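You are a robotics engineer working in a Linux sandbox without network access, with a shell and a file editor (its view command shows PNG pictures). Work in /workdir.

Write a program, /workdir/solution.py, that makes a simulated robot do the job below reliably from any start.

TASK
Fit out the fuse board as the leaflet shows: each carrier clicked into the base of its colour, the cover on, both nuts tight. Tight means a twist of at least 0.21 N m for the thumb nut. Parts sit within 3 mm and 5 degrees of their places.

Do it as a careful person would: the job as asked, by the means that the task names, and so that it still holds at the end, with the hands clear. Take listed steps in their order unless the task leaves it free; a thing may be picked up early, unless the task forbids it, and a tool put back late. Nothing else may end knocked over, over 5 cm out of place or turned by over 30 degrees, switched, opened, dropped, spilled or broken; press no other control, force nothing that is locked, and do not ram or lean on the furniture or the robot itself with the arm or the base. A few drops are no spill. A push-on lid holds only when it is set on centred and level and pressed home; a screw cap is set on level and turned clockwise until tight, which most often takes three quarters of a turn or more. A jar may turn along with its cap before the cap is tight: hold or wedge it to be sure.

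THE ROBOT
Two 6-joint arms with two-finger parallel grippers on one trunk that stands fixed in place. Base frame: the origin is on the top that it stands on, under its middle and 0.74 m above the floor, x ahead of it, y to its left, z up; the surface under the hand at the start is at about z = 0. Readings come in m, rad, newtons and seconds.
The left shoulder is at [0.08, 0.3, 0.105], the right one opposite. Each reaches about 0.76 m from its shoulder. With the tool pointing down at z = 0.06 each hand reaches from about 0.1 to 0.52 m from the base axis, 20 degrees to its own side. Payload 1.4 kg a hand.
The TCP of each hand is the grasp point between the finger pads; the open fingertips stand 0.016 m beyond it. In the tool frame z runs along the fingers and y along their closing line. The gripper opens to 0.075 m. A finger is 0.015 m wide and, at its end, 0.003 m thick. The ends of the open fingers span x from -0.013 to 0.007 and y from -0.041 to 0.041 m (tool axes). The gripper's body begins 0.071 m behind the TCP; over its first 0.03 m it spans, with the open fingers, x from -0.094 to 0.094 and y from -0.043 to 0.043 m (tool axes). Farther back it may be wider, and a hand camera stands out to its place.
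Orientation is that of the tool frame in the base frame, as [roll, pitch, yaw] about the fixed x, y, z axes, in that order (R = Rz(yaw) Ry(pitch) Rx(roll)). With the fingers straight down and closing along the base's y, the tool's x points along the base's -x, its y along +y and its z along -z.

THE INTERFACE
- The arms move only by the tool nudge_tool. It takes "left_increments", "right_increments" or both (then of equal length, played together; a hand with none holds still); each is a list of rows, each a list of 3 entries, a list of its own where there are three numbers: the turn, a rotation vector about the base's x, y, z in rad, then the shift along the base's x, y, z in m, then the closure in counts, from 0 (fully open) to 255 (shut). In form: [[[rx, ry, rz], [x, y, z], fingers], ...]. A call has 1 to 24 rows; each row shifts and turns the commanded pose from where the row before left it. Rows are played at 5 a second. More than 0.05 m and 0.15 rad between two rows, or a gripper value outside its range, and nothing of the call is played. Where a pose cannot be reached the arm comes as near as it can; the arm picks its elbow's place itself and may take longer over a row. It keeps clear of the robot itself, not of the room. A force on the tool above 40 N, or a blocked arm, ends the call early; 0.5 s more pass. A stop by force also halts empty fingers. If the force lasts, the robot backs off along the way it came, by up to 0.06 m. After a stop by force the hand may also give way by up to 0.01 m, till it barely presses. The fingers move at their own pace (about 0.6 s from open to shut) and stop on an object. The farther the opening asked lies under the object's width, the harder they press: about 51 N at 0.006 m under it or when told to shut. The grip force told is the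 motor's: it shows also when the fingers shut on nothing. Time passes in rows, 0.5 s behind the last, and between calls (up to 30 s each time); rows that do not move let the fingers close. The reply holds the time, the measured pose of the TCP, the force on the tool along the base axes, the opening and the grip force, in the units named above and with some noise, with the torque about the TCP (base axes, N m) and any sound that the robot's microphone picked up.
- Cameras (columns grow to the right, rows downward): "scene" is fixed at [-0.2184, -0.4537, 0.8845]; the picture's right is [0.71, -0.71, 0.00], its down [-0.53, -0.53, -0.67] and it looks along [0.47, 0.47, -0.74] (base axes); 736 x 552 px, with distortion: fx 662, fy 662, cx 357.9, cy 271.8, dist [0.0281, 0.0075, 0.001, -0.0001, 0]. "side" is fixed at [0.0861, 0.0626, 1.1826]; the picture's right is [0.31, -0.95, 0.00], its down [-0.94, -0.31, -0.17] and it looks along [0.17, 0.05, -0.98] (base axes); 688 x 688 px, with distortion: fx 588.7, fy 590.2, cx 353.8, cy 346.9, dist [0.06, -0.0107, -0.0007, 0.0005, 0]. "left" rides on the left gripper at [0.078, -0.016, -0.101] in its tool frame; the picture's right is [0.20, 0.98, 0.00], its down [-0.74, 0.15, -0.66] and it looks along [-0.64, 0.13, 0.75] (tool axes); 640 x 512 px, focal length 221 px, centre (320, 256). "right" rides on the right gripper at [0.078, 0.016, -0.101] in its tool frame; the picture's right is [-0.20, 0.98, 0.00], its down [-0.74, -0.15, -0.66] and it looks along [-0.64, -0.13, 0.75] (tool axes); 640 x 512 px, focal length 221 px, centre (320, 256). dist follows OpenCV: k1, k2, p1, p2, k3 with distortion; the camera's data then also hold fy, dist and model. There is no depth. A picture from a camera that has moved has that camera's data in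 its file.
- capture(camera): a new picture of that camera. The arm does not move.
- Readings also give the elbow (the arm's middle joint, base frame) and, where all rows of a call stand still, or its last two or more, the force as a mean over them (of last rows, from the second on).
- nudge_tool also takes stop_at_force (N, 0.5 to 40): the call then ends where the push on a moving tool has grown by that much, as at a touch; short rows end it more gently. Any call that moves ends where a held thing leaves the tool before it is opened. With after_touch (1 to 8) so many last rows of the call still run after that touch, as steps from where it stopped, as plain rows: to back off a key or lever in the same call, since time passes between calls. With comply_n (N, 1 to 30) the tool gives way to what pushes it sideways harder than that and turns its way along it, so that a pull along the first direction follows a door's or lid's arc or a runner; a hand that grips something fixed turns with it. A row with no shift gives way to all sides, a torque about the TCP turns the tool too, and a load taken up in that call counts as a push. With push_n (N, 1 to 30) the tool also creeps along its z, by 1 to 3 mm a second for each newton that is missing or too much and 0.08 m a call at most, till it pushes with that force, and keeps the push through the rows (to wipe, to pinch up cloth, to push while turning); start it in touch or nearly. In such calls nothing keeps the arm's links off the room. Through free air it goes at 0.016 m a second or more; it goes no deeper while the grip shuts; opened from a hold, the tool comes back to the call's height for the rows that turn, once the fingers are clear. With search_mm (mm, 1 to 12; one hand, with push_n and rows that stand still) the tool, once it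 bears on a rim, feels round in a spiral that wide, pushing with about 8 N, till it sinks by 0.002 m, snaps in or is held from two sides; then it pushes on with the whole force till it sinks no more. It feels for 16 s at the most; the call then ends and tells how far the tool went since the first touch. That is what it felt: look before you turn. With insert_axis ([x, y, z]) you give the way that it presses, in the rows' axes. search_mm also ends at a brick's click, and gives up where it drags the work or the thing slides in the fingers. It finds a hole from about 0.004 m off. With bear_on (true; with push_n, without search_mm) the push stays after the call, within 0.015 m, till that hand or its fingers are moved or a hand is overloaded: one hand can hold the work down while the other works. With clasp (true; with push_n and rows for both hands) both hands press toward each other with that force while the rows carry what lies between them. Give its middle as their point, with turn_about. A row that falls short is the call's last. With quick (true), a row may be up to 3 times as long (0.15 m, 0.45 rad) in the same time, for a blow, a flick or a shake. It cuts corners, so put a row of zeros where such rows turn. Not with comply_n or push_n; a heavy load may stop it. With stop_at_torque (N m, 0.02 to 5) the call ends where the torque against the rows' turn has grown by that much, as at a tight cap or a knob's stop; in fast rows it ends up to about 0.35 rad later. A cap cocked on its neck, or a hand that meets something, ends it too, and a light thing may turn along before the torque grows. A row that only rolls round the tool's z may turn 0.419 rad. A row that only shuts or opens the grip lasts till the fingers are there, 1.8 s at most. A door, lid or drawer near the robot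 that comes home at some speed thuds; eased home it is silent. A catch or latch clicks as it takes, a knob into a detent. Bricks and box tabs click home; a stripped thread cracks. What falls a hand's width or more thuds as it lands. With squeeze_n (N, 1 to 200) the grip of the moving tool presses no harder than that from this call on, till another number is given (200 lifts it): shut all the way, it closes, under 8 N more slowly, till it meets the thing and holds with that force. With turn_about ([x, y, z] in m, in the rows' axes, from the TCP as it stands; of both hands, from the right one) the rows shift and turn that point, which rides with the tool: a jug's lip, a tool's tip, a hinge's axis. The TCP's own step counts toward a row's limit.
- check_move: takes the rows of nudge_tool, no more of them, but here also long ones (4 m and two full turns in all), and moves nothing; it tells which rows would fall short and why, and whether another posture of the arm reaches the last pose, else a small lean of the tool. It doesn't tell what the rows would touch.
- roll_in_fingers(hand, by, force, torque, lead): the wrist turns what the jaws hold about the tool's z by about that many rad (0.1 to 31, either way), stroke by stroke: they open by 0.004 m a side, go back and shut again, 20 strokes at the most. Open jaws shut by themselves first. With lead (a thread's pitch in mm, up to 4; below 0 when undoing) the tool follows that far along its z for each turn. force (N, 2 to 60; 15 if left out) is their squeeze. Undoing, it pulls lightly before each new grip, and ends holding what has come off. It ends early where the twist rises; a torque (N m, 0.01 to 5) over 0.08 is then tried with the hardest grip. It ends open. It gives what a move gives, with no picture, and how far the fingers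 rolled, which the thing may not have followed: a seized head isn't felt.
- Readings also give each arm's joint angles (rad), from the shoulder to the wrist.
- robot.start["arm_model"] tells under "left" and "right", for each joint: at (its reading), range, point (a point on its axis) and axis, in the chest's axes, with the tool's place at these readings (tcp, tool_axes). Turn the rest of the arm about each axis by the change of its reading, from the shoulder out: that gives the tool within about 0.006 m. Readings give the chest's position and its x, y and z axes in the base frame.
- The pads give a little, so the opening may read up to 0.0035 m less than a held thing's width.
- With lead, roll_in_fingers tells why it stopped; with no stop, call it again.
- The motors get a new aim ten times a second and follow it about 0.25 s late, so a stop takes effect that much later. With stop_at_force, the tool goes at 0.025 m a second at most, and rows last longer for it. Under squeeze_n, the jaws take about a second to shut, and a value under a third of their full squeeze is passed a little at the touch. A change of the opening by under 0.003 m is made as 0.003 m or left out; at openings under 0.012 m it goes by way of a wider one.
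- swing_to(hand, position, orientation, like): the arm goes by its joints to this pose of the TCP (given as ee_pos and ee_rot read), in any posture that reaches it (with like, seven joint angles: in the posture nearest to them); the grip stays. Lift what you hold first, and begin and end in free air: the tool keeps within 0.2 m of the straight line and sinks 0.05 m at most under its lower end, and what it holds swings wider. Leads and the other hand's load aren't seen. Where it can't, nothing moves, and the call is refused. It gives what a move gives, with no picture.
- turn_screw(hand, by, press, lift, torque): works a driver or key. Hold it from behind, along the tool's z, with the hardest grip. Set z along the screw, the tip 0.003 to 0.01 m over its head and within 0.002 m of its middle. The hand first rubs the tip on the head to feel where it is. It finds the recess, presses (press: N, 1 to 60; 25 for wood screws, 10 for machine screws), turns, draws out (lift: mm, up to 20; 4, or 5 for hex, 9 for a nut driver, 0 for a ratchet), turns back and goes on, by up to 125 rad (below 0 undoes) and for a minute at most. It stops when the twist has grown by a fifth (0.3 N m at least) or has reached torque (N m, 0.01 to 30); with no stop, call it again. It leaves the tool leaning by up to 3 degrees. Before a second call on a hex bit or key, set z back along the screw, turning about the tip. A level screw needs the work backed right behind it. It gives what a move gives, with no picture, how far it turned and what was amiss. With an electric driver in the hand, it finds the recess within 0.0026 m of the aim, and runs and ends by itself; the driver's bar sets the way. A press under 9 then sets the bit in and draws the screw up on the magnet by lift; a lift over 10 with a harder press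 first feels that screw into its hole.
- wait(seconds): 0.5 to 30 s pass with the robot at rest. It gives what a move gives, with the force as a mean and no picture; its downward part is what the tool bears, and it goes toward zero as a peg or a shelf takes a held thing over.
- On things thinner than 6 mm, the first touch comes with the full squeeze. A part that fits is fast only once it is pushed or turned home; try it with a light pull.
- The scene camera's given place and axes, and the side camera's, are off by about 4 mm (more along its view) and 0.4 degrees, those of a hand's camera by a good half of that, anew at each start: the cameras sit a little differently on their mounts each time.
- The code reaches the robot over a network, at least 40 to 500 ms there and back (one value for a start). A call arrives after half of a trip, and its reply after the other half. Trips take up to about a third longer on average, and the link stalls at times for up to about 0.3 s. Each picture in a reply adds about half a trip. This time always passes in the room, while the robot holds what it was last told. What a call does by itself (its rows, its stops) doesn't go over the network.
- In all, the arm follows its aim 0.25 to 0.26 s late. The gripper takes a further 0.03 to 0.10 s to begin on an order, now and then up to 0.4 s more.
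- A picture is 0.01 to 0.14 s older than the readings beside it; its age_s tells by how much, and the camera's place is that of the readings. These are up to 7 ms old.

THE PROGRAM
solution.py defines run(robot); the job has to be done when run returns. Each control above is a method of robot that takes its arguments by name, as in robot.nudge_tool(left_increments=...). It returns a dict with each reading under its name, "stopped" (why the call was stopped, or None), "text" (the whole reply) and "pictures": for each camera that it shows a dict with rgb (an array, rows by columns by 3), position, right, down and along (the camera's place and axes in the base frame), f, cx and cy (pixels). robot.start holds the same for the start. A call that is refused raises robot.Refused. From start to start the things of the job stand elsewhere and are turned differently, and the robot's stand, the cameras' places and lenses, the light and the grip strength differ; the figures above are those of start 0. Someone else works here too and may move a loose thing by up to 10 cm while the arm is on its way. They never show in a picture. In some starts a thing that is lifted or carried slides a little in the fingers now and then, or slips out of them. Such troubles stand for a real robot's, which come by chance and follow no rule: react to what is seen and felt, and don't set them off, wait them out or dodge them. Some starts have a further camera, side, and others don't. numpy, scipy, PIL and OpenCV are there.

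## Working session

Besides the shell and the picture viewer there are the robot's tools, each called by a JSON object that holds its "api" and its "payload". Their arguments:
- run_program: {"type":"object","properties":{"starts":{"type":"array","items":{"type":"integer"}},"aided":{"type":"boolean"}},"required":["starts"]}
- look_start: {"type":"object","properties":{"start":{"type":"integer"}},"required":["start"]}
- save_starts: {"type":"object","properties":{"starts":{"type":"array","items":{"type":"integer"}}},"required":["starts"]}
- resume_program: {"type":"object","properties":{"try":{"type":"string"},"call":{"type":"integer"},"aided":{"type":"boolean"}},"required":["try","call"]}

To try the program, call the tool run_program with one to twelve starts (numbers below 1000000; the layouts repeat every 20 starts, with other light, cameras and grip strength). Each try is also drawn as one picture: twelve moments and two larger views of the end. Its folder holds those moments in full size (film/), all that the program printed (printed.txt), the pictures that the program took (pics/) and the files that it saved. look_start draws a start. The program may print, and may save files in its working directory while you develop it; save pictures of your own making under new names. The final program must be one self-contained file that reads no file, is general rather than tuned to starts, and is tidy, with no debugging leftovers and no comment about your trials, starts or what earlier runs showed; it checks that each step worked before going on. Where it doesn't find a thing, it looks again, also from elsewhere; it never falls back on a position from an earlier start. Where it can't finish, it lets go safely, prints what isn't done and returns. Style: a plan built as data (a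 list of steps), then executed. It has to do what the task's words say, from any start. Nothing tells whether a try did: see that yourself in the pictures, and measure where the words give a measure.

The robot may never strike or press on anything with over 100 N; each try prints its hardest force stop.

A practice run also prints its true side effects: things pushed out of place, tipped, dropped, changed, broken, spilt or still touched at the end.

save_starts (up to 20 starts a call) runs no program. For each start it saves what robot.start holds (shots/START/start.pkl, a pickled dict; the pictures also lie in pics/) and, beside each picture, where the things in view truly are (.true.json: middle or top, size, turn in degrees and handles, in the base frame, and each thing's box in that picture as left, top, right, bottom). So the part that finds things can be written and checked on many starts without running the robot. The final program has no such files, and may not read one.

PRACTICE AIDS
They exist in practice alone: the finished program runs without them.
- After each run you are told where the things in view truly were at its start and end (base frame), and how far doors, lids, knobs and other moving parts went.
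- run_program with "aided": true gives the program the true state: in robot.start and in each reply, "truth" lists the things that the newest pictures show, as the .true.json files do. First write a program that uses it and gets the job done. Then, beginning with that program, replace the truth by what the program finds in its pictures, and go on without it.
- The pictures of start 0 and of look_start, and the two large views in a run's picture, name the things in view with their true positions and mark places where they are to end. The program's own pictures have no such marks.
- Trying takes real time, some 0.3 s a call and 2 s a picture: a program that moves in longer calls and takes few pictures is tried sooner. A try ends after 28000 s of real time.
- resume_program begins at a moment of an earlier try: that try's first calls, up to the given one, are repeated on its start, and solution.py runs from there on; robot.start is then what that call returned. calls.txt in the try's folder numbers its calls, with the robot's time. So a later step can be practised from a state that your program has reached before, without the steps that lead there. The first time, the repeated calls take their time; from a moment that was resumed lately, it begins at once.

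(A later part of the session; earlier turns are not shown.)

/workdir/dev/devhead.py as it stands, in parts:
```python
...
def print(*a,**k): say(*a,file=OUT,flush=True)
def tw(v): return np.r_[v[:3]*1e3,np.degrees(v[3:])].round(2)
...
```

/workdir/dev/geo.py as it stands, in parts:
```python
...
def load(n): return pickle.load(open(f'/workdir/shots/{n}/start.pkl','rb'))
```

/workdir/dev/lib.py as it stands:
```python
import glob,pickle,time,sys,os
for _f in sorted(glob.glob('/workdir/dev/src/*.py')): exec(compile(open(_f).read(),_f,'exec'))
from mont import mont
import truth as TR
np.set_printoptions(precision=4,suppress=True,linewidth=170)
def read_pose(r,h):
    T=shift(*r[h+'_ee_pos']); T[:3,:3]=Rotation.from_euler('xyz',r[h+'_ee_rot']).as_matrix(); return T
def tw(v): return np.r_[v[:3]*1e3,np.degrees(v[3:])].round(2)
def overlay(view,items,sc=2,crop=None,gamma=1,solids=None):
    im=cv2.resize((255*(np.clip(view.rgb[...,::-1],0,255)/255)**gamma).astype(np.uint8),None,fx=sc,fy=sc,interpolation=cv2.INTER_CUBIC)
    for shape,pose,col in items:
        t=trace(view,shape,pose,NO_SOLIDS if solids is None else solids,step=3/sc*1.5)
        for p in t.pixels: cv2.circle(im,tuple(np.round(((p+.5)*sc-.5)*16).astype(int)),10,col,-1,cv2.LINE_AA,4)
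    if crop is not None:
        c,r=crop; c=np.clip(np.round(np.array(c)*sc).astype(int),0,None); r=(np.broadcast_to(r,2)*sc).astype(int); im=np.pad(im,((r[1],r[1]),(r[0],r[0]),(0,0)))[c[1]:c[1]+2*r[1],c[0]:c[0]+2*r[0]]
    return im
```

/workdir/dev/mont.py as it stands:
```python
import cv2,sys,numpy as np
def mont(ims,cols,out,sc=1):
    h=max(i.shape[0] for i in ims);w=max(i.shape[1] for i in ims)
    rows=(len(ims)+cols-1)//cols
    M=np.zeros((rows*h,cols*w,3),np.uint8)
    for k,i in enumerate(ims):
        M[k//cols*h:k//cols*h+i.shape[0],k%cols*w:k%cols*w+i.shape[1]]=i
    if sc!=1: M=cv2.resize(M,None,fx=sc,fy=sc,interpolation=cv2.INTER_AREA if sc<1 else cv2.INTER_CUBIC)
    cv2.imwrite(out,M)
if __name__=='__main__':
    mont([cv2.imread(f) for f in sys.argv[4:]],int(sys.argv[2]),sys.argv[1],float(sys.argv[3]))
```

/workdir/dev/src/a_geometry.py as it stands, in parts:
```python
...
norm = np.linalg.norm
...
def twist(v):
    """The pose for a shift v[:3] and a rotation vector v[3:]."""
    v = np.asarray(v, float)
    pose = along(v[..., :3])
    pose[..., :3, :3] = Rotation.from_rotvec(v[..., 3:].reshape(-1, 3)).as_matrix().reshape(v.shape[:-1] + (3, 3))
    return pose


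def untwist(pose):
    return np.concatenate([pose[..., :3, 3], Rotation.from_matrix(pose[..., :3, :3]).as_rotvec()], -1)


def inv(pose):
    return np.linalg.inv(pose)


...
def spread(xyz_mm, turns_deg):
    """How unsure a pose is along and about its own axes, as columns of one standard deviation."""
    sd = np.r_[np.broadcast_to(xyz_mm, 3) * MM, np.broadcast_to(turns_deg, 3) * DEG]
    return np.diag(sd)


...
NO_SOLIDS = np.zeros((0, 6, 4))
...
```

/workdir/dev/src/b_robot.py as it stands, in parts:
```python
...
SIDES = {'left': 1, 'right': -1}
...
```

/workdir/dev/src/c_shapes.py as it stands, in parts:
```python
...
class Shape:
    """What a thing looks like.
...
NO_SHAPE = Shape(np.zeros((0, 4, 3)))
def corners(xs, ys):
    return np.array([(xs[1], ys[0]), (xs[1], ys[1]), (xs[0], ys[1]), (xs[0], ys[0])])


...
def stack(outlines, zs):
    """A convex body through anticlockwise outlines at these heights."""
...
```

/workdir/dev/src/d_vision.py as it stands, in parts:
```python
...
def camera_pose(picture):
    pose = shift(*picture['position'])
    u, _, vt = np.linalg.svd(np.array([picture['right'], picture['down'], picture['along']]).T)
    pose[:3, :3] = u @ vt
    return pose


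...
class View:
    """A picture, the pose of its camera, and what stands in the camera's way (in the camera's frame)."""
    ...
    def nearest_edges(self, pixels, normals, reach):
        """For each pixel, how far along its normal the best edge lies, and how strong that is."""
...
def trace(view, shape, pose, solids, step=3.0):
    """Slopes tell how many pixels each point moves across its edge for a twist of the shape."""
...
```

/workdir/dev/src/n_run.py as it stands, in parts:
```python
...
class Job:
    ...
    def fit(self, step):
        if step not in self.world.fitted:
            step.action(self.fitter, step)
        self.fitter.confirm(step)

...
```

View /workdir/dev/o.png

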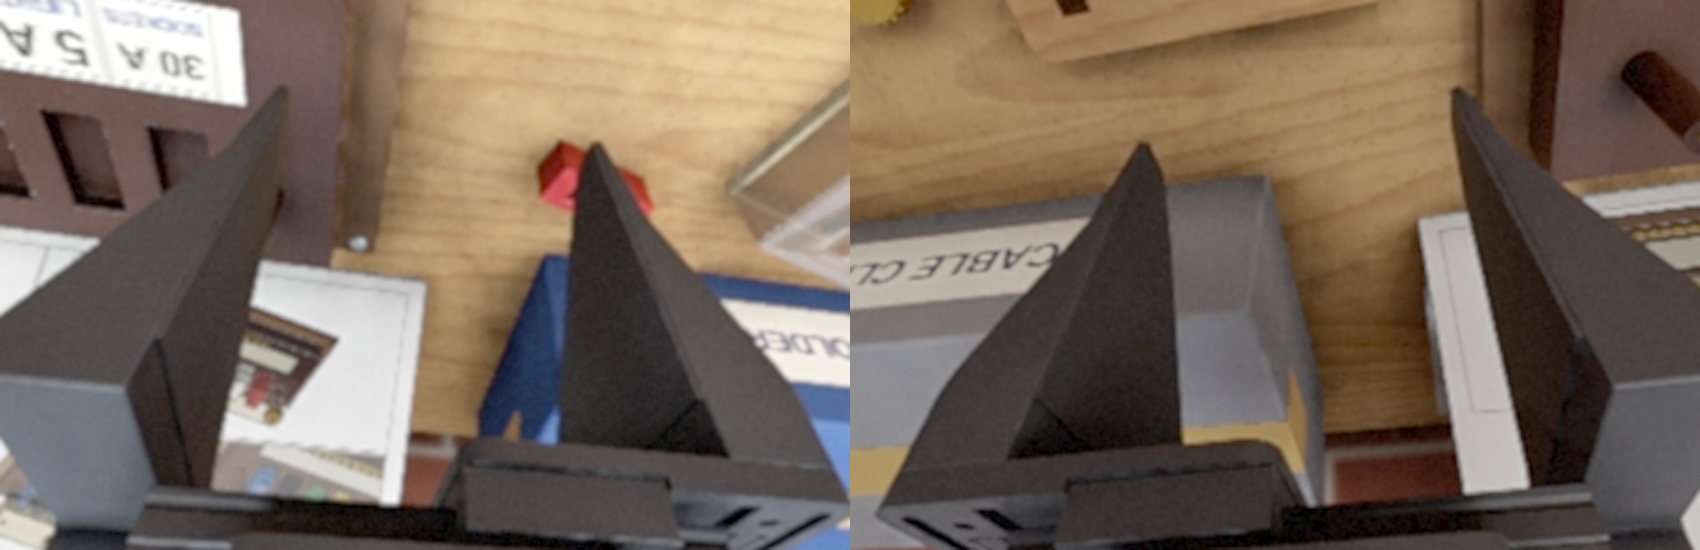

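```bash
cd /workdir/dev; grep -n "FINGER_CUTS =\|FINGER_FRONT =\|PALM =\|UPPER_ARM =" -A1 src/b_robot.py; cat > fm.py <<'EOF'
exec(open('lib.py').read())
def fshape(g,w):
    zs=[g['z2'],g['z1'],.016]; fr=[g['f2'],g['f1'],g['f0']]; bk=[g['b2'],g['b1'],g['b0']]; th=[g['t2'],g['t1'],g['t0']]
    S=NO_SHAPE
    for s in (1,-1):
        sh=stack([corners((b,f),sorted((s*(w/2+g['i']),s*(w/2+t)))) for b,f,t in zip(bk,fr,th)],zs); sh.solids=NO_SOLIDS; S=S+sh
    return S
def startview(n,h):
    st=pickle.load(open(f'../shots/{n}/start.pkl','rb')); p=st['pictures'][h]; return View(p,inv(read_pose(st,h))@camera_pose(p)),st[h+'_width']
g=dict(z1=-.02,z2=-.05,f0=.007,f1=.007,f2=.007,b0=-.007,b1=-.02,b2=-.04,t0=.003,t1=.008,t2=.02,i=0)
if sys.argv[0]=='fm.py':
    ims=[]
    for n,h in ((1,'left'),(2,'right'),(3,'left'),(4,'right')):
        v,w=startview(n,h); ims.append(overlay(v,[(fshape(g,w),np.eye(4),(0,0,255))],sc=2.5,crop=((315,290),(170,110)),gamma=.6))
    mont(ims,2,'o.png',1)
EOF
python fm.py
```

```text
16:FINGER_CUTS = [(0.016, -0.007, 0.003), (0.0, -0.016, 0.005), (-0.025, -0.040, 0.014),
17-               (-0.050, -0.075, 0.024), (-0.071, -0.094, 0.026)]
18:FINGER_FRONT = 0.007
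19:UPPER_ARM = box((-0.036, 0.036), (-0.042, 0.042), (-0.036, 0.30))
20:PALM = (-0.094, 0.012), (-0.043, 0.043), (-0.10, -0.071)
21-
```

View /workdir/dev/o.png

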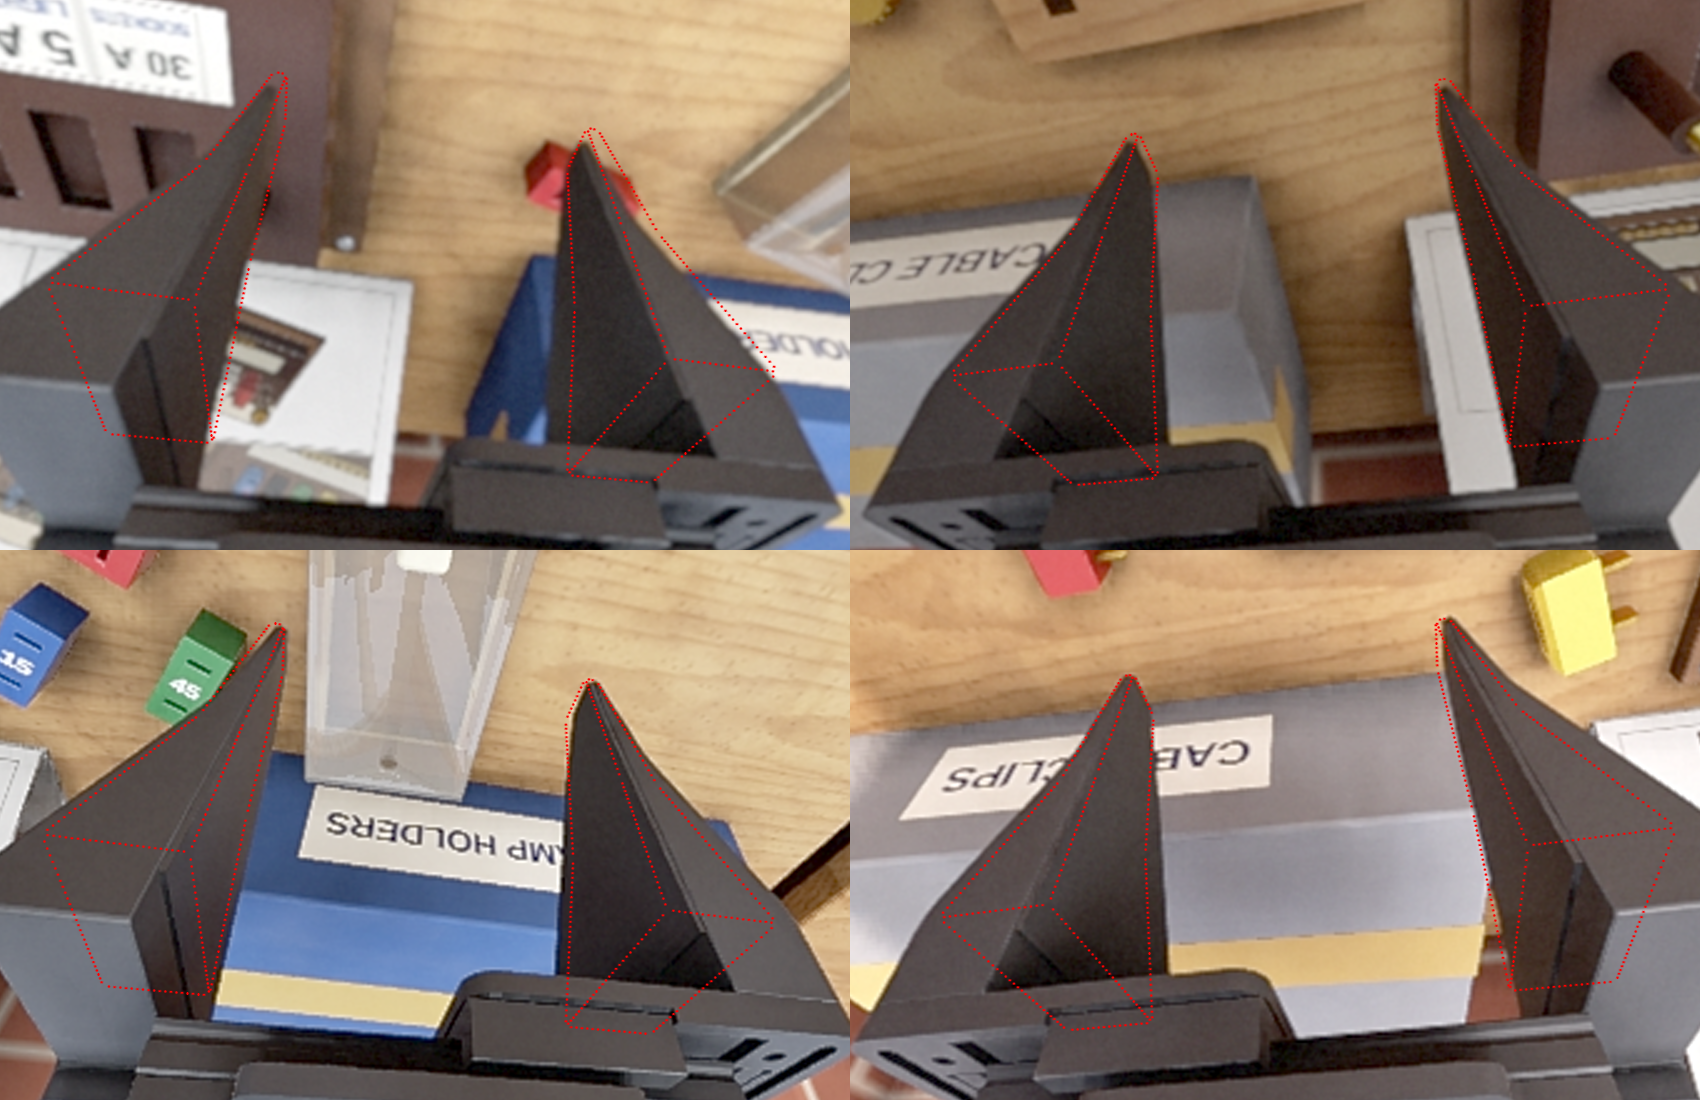

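```bash
cd /workdir/dev; cat > fm2.py <<'EOF'
exec(open('fm.py').read())
def pics(run): return sorted(glob.glob(f'../runs/{run}/pics/*.png'))[-sum(l[0]=='capture' for l in pickle.load(open(f'../runs/{run}/log.pkl','rb'))):]
def outline(g,w):
    P=np.array([(.007,g['t3'],-.05),(.007,g['t2'],-.025),(.007,g['t1'],-.008),(g['f0'],g['t0'],g['z0']),(g['f0'],g['i'],g['z0']),(g['b0'],g['i'],g['z0']),(g['b1'],g['i'],-.008),(g['b2'],g['i'],-.04)])+(0,w/2,0)
    if w<.035: P=P[:4]
    return Shape(np.array([(a*s,b*s,(1,0,0),(1,0,0)) for s in np.array([(1,1,1),(1,-1,1)]) for a,b in zip(P,P[1:])]))
g=dict(t3=.021,t2=.0105,t1=.0065,t0=.003,f0=.007,z0=.015,i=0,b0=-.006,b1=-.016,b2=-.036)
groups=[]
for run in sorted(glob.glob('../runs/034*')):
    run=run.split('/')[-1]; log=pickle.load(open(f'../runs/{run}/log.pkl','rb')); fs=pics(run); st=log[0][2]
    for h in SIDES:
        M=inv(read_pose(st,h))@camera_pose(st['pictures'][h]); V=[(View({**st['pictures'][h],'rgb':cv2.imread(f'../runs/{run}/pics/000_{h}.png')[...,::-1]},M),st[h+'_width'])]; n=0; cnt={}
        for l in log:
            if h+'_width' in l[2]: r=l[2]
            if l[0]=='capture':
                n+=1
                if l[1]['camera']==h and r[h+'_gripper_force']<1:
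                    k=int(r[h+'_width']/.02); cnt[k]=cnt.get(k,0)+1
                    if cnt[k]<3 and k!=1: V.append((View({**l[2]['pictures'][h],'rgb':cv2.imread(fs[n-1])[...,::-1]},M),r[h+'_width']))
        groups.append((run[-3:]+h[0],V))
for n in range(40):
    for h in SIDES: groups.append((str(n)+h[0],[startview(n,h)]))
D=spread(2.3,.25); keys=list(g)
X=[np.zeros(6) for _ in groups]
for k,(nm,V) in enumerate(groups):
    fs=[fit(v,outline(g,w),np.eye(4),D) for v,w in V if w>.05][:3]; X[k]=untwist(max(fs,key=lambda f:f.support).pose)
for reach in (3,3,2,2,1.5,1.5):
    N=len(keys)+6*len(groups); H=np.zeros((N,N)); b=np.zeros(N); H[:len(keys),:len(keys)]=np.eye(len(keys))/.005**2; R=[]
    for k,(nm,V) in enumerate(groups):
        ix=np.r_[:len(keys),len(keys)+6*k+np.arange(6)]; Pi=inv(D@D.T); H[np.ix_(ix[-6:],ix[-6:])]+=Pi; b[ix[-6:]]-=Pi@X[k]
        for v,w in V:
            S=outline(g,w); t=trace(v,S,twist(X[k]),NO_SOLIDS); off,s=v.nearest_edges(t.pixels,t.normals,reach)
            a,e=S.edges[t.edge,0],S.edges[t.edge,1]; u=(norm(t.points-a,axis=1)/norm(e-a,axis=1))[:,None]; J=[]
            for key in keys:
                dS=(outline({**g,key:g[key]+1e-5},w).edges-S.edges)/1e-5; J.append(((dS[t.edge,0]*(1-u)+dS[t.edge,1]*u)*t.slopes[:,:3]).sum(1))
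            J=np.c_[np.array(J).T,t.slopes]; wt=np.clip(s/.3,0,1)**2/.4**2/(1+(off/(.35*reach))**2)**1.5/np.maximum(1,np.bincount(t.edge)[t.edge]/5)
            H[np.ix_(ix,ix)]+=(J.T*wt)@J; b[ix]+=(J.T*wt)@off; R.append(off)
    d=np.linalg.solve(H,b)
    for i,key in enumerate(keys): g[key]+=d[i]
    X=[x+d[len(keys)+6*k:][:6] for k,x in enumerate(X)]
    print(reach,np.median(abs(np.concatenate(R))).round(2),{k:round(v*1e3,1) for k,v in g.items()})
X=np.array(X); print('mean',tw(X.mean(0)),'sd',tw(X.std(0)))
for k,(nm,V) in enumerate(groups[:20]):
    f=fit(V[0][0],outline(g,V[0][1]),np.eye(4),D); print(nm,tw(X[k])[:3],'start pic: %.2f'%f.support,(tw(untwist(f.pose)-X[k]))[:3].round(1))
print(np.sort([fit(V[0][0],outline(g,V[0][1]),np.eye(4),D).support for nm,V in groups[20:]]).round(2)[:12])
EOF
python fm2.py
```

```text
3 nan {'t3': np.float64(21.0), 't2': np.float64(10.5), 't1': np.float64(6.5), 't0': np.float64(3.0), 'f0': np.float64(7.0), 'z0': np.float64(15.0), 'i': np.float64(0.0), 'b0': np.float64(-6.0), 'b1': np.float64(-16.0), 'b2': np.float64(-36.0)}
3 nan {'t3': np.float64(21.0), 't2': np.float64(10.5), 't1': np.float64(6.5), 't0': np.float64(3.0), 'f0': np.float64(7.0), 'z0': np.float64(15.0), 'i': np.float64(0.0), 'b0': np.float64(-6.0), 'b1': np.float64(-16.0), 'b2': np.float64(-36.0)}
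2 nan {'t3': np.float64(21.0), 't2': np.float64(10.5), 't1': np.float64(6.5), 't0': np.float64(3.0), 'f0': np.float64(7.0), 'z0': np.float64(15.0), 'i': np.float64(0.0), 'b0': np.float64(-6.0), 'b1': np.float64(-16.0), 'b2': np.float64(-36.0)}
2 nan {'t3': np.float64(21.0), 't2': np.float64(10.5), 't1': np.float64(6.5), 't0': np.float64(3.0), 'f0': np.float64(7.0), 'z0': np.float64(15.0), 'i': np.float64(0.0), 'b0': np.float64(-6.0), 'b1': np.float64(-16.0), 'b2': np.float64(-36.0)}
1.5 nan {'t3': np.float64(21.0), 't2': np.float64(10.5), 't1': np.float64(6.5), 't0': np.float64(3.0), 'f0': np.float64(7.0), 'z0': np.float64(15.0), 'i': np.float64(0.0), 'b0': np.float64(-6.0), 'b1': np.float64(-16.0), 'b2': np.float64(-36.0)}
1.5 nan {'t3': np.float64(21.0), 't2': np.float64(10.5), 't1': np.float64(6.5), 't0': np.float64(3.0), 'f0': np.float64(7.0), 'z0': np.float64(15.0), 'i': np.float64(0.0), 'b0': np.float64(-6.0), 'b1': np.float64(-16.0), 'b2': np.float64(-36.0)}
mean [0. 0. 0. 0. 0. 0.] sd [0. 0. 0. 0. 0. 0.]
201l [0. 0. 0.] start pic: 0.00 [0. 0. 0.]
201r [0. 0. 0.] start pic: 0.00 [0. 0. 0.]
202l [0. 0. 0.] start pic: 0.00 [0. 0. 0.]
202r [0. 0. 0.] start pic: 0.00 [0. 0. 0.]
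203l [0. 0. 0.] start pic: 0.00 [0. 0. 0.]
203r [0. 0. 0.] start pic: 0.00 [0. 0. 0.]
204l [0. 0. 0.] start pic: 0.00 [0. 0. 0.]
204r [0. 0. 0.] start pic: 0.00 [0. 0. 0.]
205l [0. 0. 0.] start pic: 0.00 [0. 0. 0.]
205r [0. 0. 0.] start pic: 0.00 [0. 0. 0.]
206l [0. 0. 0.] start pic: 0.00 [0. 0. 0.]
206r [0. 0. 0.] start pic: 0.00 [0. 0. 0.]
207l [0. 0. 0.] start pic: 0.00 [0. 0. 0.]
207r [0. 0. 0.] start pic: 0.00 [0. 0. 0.]
208l [0. 0. 0.] start pic: 0.00 [0. 0. 0.]
208r [0. 0. 0.] start pic: 0.00 [0. 0. 0.]
210l [0. 0. 0.] start pic: 0.00 [0. 0. 0.]
210r [0. 0. 0.] start pic: 0.00 [0. 0. 0.]
215l [0. 0. 0.] start pic: 0.00 [0. 0. 0.]
215r [0. 0. 0.] start pic: 0.00 [0. 0. 0.]
[0. 0. 0. 0. 0. 0. 0. 0. 0. 0. 0. 0.]
numpy/_core/fromnumeric.py:3860: RuntimeWarning: Mean of empty slice.
  return _methods._mean(a, axis=axis, dtype=dtype,
numpy/_core/_methods.py:144: RuntimeWarning: invalid value encountered in scalar divide
  ret = ret.dtype.type(ret / rcount)
```

```bash
cd /workdir/dev; sed -i 's/(a\*s,b\*s,(1,0,0),(1,0,0))/(a*s,b*s,(1,0,0),(-1,0,0))/; s/{k:round(v\*1e3,1) for k,v in g.items()}/" ".join("%s %.1f"%(k,v*1e3) for k,v in g.items())/' fm2.py; python fm2.py
```

```text
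3 0.67 t3 21.8 t2 10.8 t1 6.2 t0 3.0 f0 6.5 z0 14.5 i 0.1 b0 -5.8 b1 -18.2 b2 -36.7
3 0.54 t3 22.4 t2 11.3 t1 6.1 t0 3.1 f0 6.3 z0 14.8 i 0.2 b0 -5.6 b1 -21.0 b2 -38.3
2 0.41 t3 22.9 t2 11.8 t1 6.3 t0 3.1 f0 6.2 z0 15.5 i 0.3 b0 -5.7 b1 -23.0 b2 -39.1
2 0.36 t3 23.5 t2 12.5 t1 6.5 t0 3.2 f0 6.2 z0 16.6 i 0.3 b0 -5.8 b1 -24.7 b2 -39.8
1.5 0.31 t3 24.1 t2 13.3 t1 6.8 t0 3.2 f0 6.2 z0 17.7 i 0.3 b0 -5.8 b1 -25.8 b2 -39.7
1.5 0.26 t3 24.6 t2 13.9 t1 7.2 t0 3.2 f0 6.3 z0 18.7 i 0.3 b0 -5.7 b1 -26.6 b2 -39.6
mean [-0.81  0.01 -1.89  0.01 -0.01 -0.01] sd [2.22 1.68 2.71 0.15 0.11 0.15]
201l [ 2.18  1.31 -2.55] start pic: 0.75 [ 0.2 -0.  -0.1]
201r [-4.14 -0.93 -3.27] start pic: 0.86 [ 0.2 -0.1 -0.1]
202l [-6.85  4.3   9.22] start pic: 0.83 [  6.4  -1.8 -10.2]
202r [ 0.85  2.47 -2.73] start pic: 0.80 [ 0.1 -0.1 -0.4]
203l [-1.03 -2.07 -1.98] start pic: 0.83 [ 0.2  0.1 -0.7]
203r [-7.37 -2.07 11.17] start pic: 0.88 [  6.4   1.5 -10.8]
204l [ 1.41 -0.03 -1.5 ] start pic: 0.84 [ 0.1  0.  -0.1]
204r [ 0.21  0.02 -4.52] start pic: 0.84 [ 0.2 -0.1 -0.4]
205l [ 1.02  3.56 -4.34] start pic: 0.85 [ 0.1  0.  -0.2]
205r [-0.87  0.05 -2.94] start pic: 0.83 [ 0.2  0.  -0.5]
206l [-0.38  1.07 -3.59] start pic: 0.84 [ 0.1  0.  -0.1]
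206r [-1.43 -2.35  0.72] start pic: 0.84 [-0.  -0.1 -0. ]
207l [ 0.03  2.45 -1.99] start pic: 0.87 [ 0.1  0.1 -0. ]
207r [ 1.45 -2.62 -3.47] start pic: 0.84 [ 0.  -0.1 -0.1]
208l [-1.48  0.61  1.34] start pic: 0.83 [0.1 0.2 0.1]
208r [ 0.18  0.25 -2.82] start pic: 0.87 [ 0.1 -0.1 -0.2]
210l [-4.54  3.94 -2.23] start pic: 0.84 [ 0.1  0.1 -0.1]
210r [ 1.65 -1.61 -6.37] start pic: 0.85 [ 0.1 -0.  -0.3]
215l [-3.26 -1.03  2.62] start pic: 0.87 [ 0.   0.1 -0.1]
215r [-2.62  0.96 -3.89] start pic: 0.83 [ 0.1 -0.  -0.2]
[0.73 0.76 0.77 0.78 0.79 0.8  0.8  0.8  0.81 0.82 0.82 0.82]
```

```bash
cd /workdir/dev; python - <<'EOF'
s=open('fm2.py').read()
s=s.replace("(.007,g['t3'],-.05),(.007,g['t2'],-.025),(.007,g['t1'],-.008)","(g['f3'],g['t3'],-.045),(g['f2'],g['t2'],-.025),(g['f1'],g['t1'],-.008)")
s=s.replace("g=dict(t3=.021,t2=.0105,t1=.0065,t0=.003,f0=.007,z0=.015,i=0,b0=-.006,b1=-.016,b2=-.036)","g=dict(t3=.0212,t2=.0125,t1=.0065,t0=.0032,f3=.007,f2=.007,f1=.007,f0=.0062,z0=.0165,i=0.0003,b0=-.0058,b1=-.0247,b2=-.0398)")
s=s.replace("if w>.05][:3]","if w>.05][:1]").replace("(3,3,2,2,1.5,1.5)","(3,2,2,2,1.5,1.5,1.5,1.5,1.5,1.5,1.5,1.5)").replace("enumerate(groups[:20])","enumerate(groups[:8])")
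s+="""
ims=[overlay(V[i][0],[(outline(g,V[i][1]),twist(X[k]),(0,0,255))],sc=2.5,crop=((315,290),(170,110)),gamma=.6) for k,i in ((0,0),(3,2)) for V in [groups[k][1]]]; mont(ims,2,'o.png',1)
"""
open('fm2.py','w').write(s)
EOF
python fm2.py | tail -14
```

```text
1.5 0.16 t3 22.8 t2 14.4 t1 7.5 t0 3.1 f3 6.4 f2 6.4 f1 6.2 f0 5.6 z0 19.5 i 0.3 b0 -6.3 b1 -28.2 b2 -40.2
1.5 0.16 t3 22.8 t2 14.4 t1 7.5 t0 3.1 f3 6.3 f2 6.3 f1 6.1 f0 5.6 z0 19.5 i 0.3 b0 -6.3 b1 -28.2 b2 -40.1
1.5 0.16 t3 22.8 t2 14.4 t1 7.5 t0 3.1 f3 6.3 f2 6.3 f1 6.1 f0 5.6 z0 19.5 i 0.3 b0 -6.3 b1 -28.2 b2 -40.0
1.5 0.16 t3 22.8 t2 14.4 t1 7.5 t0 3.1 f3 6.3 f2 6.3 f1 6.1 f0 5.6 z0 19.4 i 0.3 b0 -6.3 b1 -28.1 b2 -39.9
mean [ 0.    0.   -2.98  0.01  0.01 -0.01] sd [2.06 1.63 2.15 0.14 0.1  0.11]
201l [ 2.85  1.32 -3.35] start pic: 0.75 [ 0.1  0.  -0.1]
201r [-3.36 -0.94 -4.34] start pic: 0.86 [ 0.1 -0.1  0.2]
202l [-0.02  2.47 -1.39] start pic: 0.87 [ 0.2  0.1 -0.4]
202r [ 1.54  2.44 -3.87] start pic: 0.81 [ 0.1 -0.  -0.1]
203l [-0.26 -1.99 -3.41] start pic: 0.84 [ 0.1  0.  -0.1]
203r [-0.37 -0.45 -0.2 ] start pic: 0.87 [ 0.1 -0.1 -0.2]
204l [ 2.1  -0.05 -2.38] start pic: 0.85 [ 0.  0. -0.]
204r [ 0.89  0.03 -5.5 ] start pic: 0.84 [ 0.2 -0.1 -0.2]
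[0.76 0.77 0.77 0.78 0.8  0.8  0.81 0.81 0.81 0.82 0.82 0.82]
```

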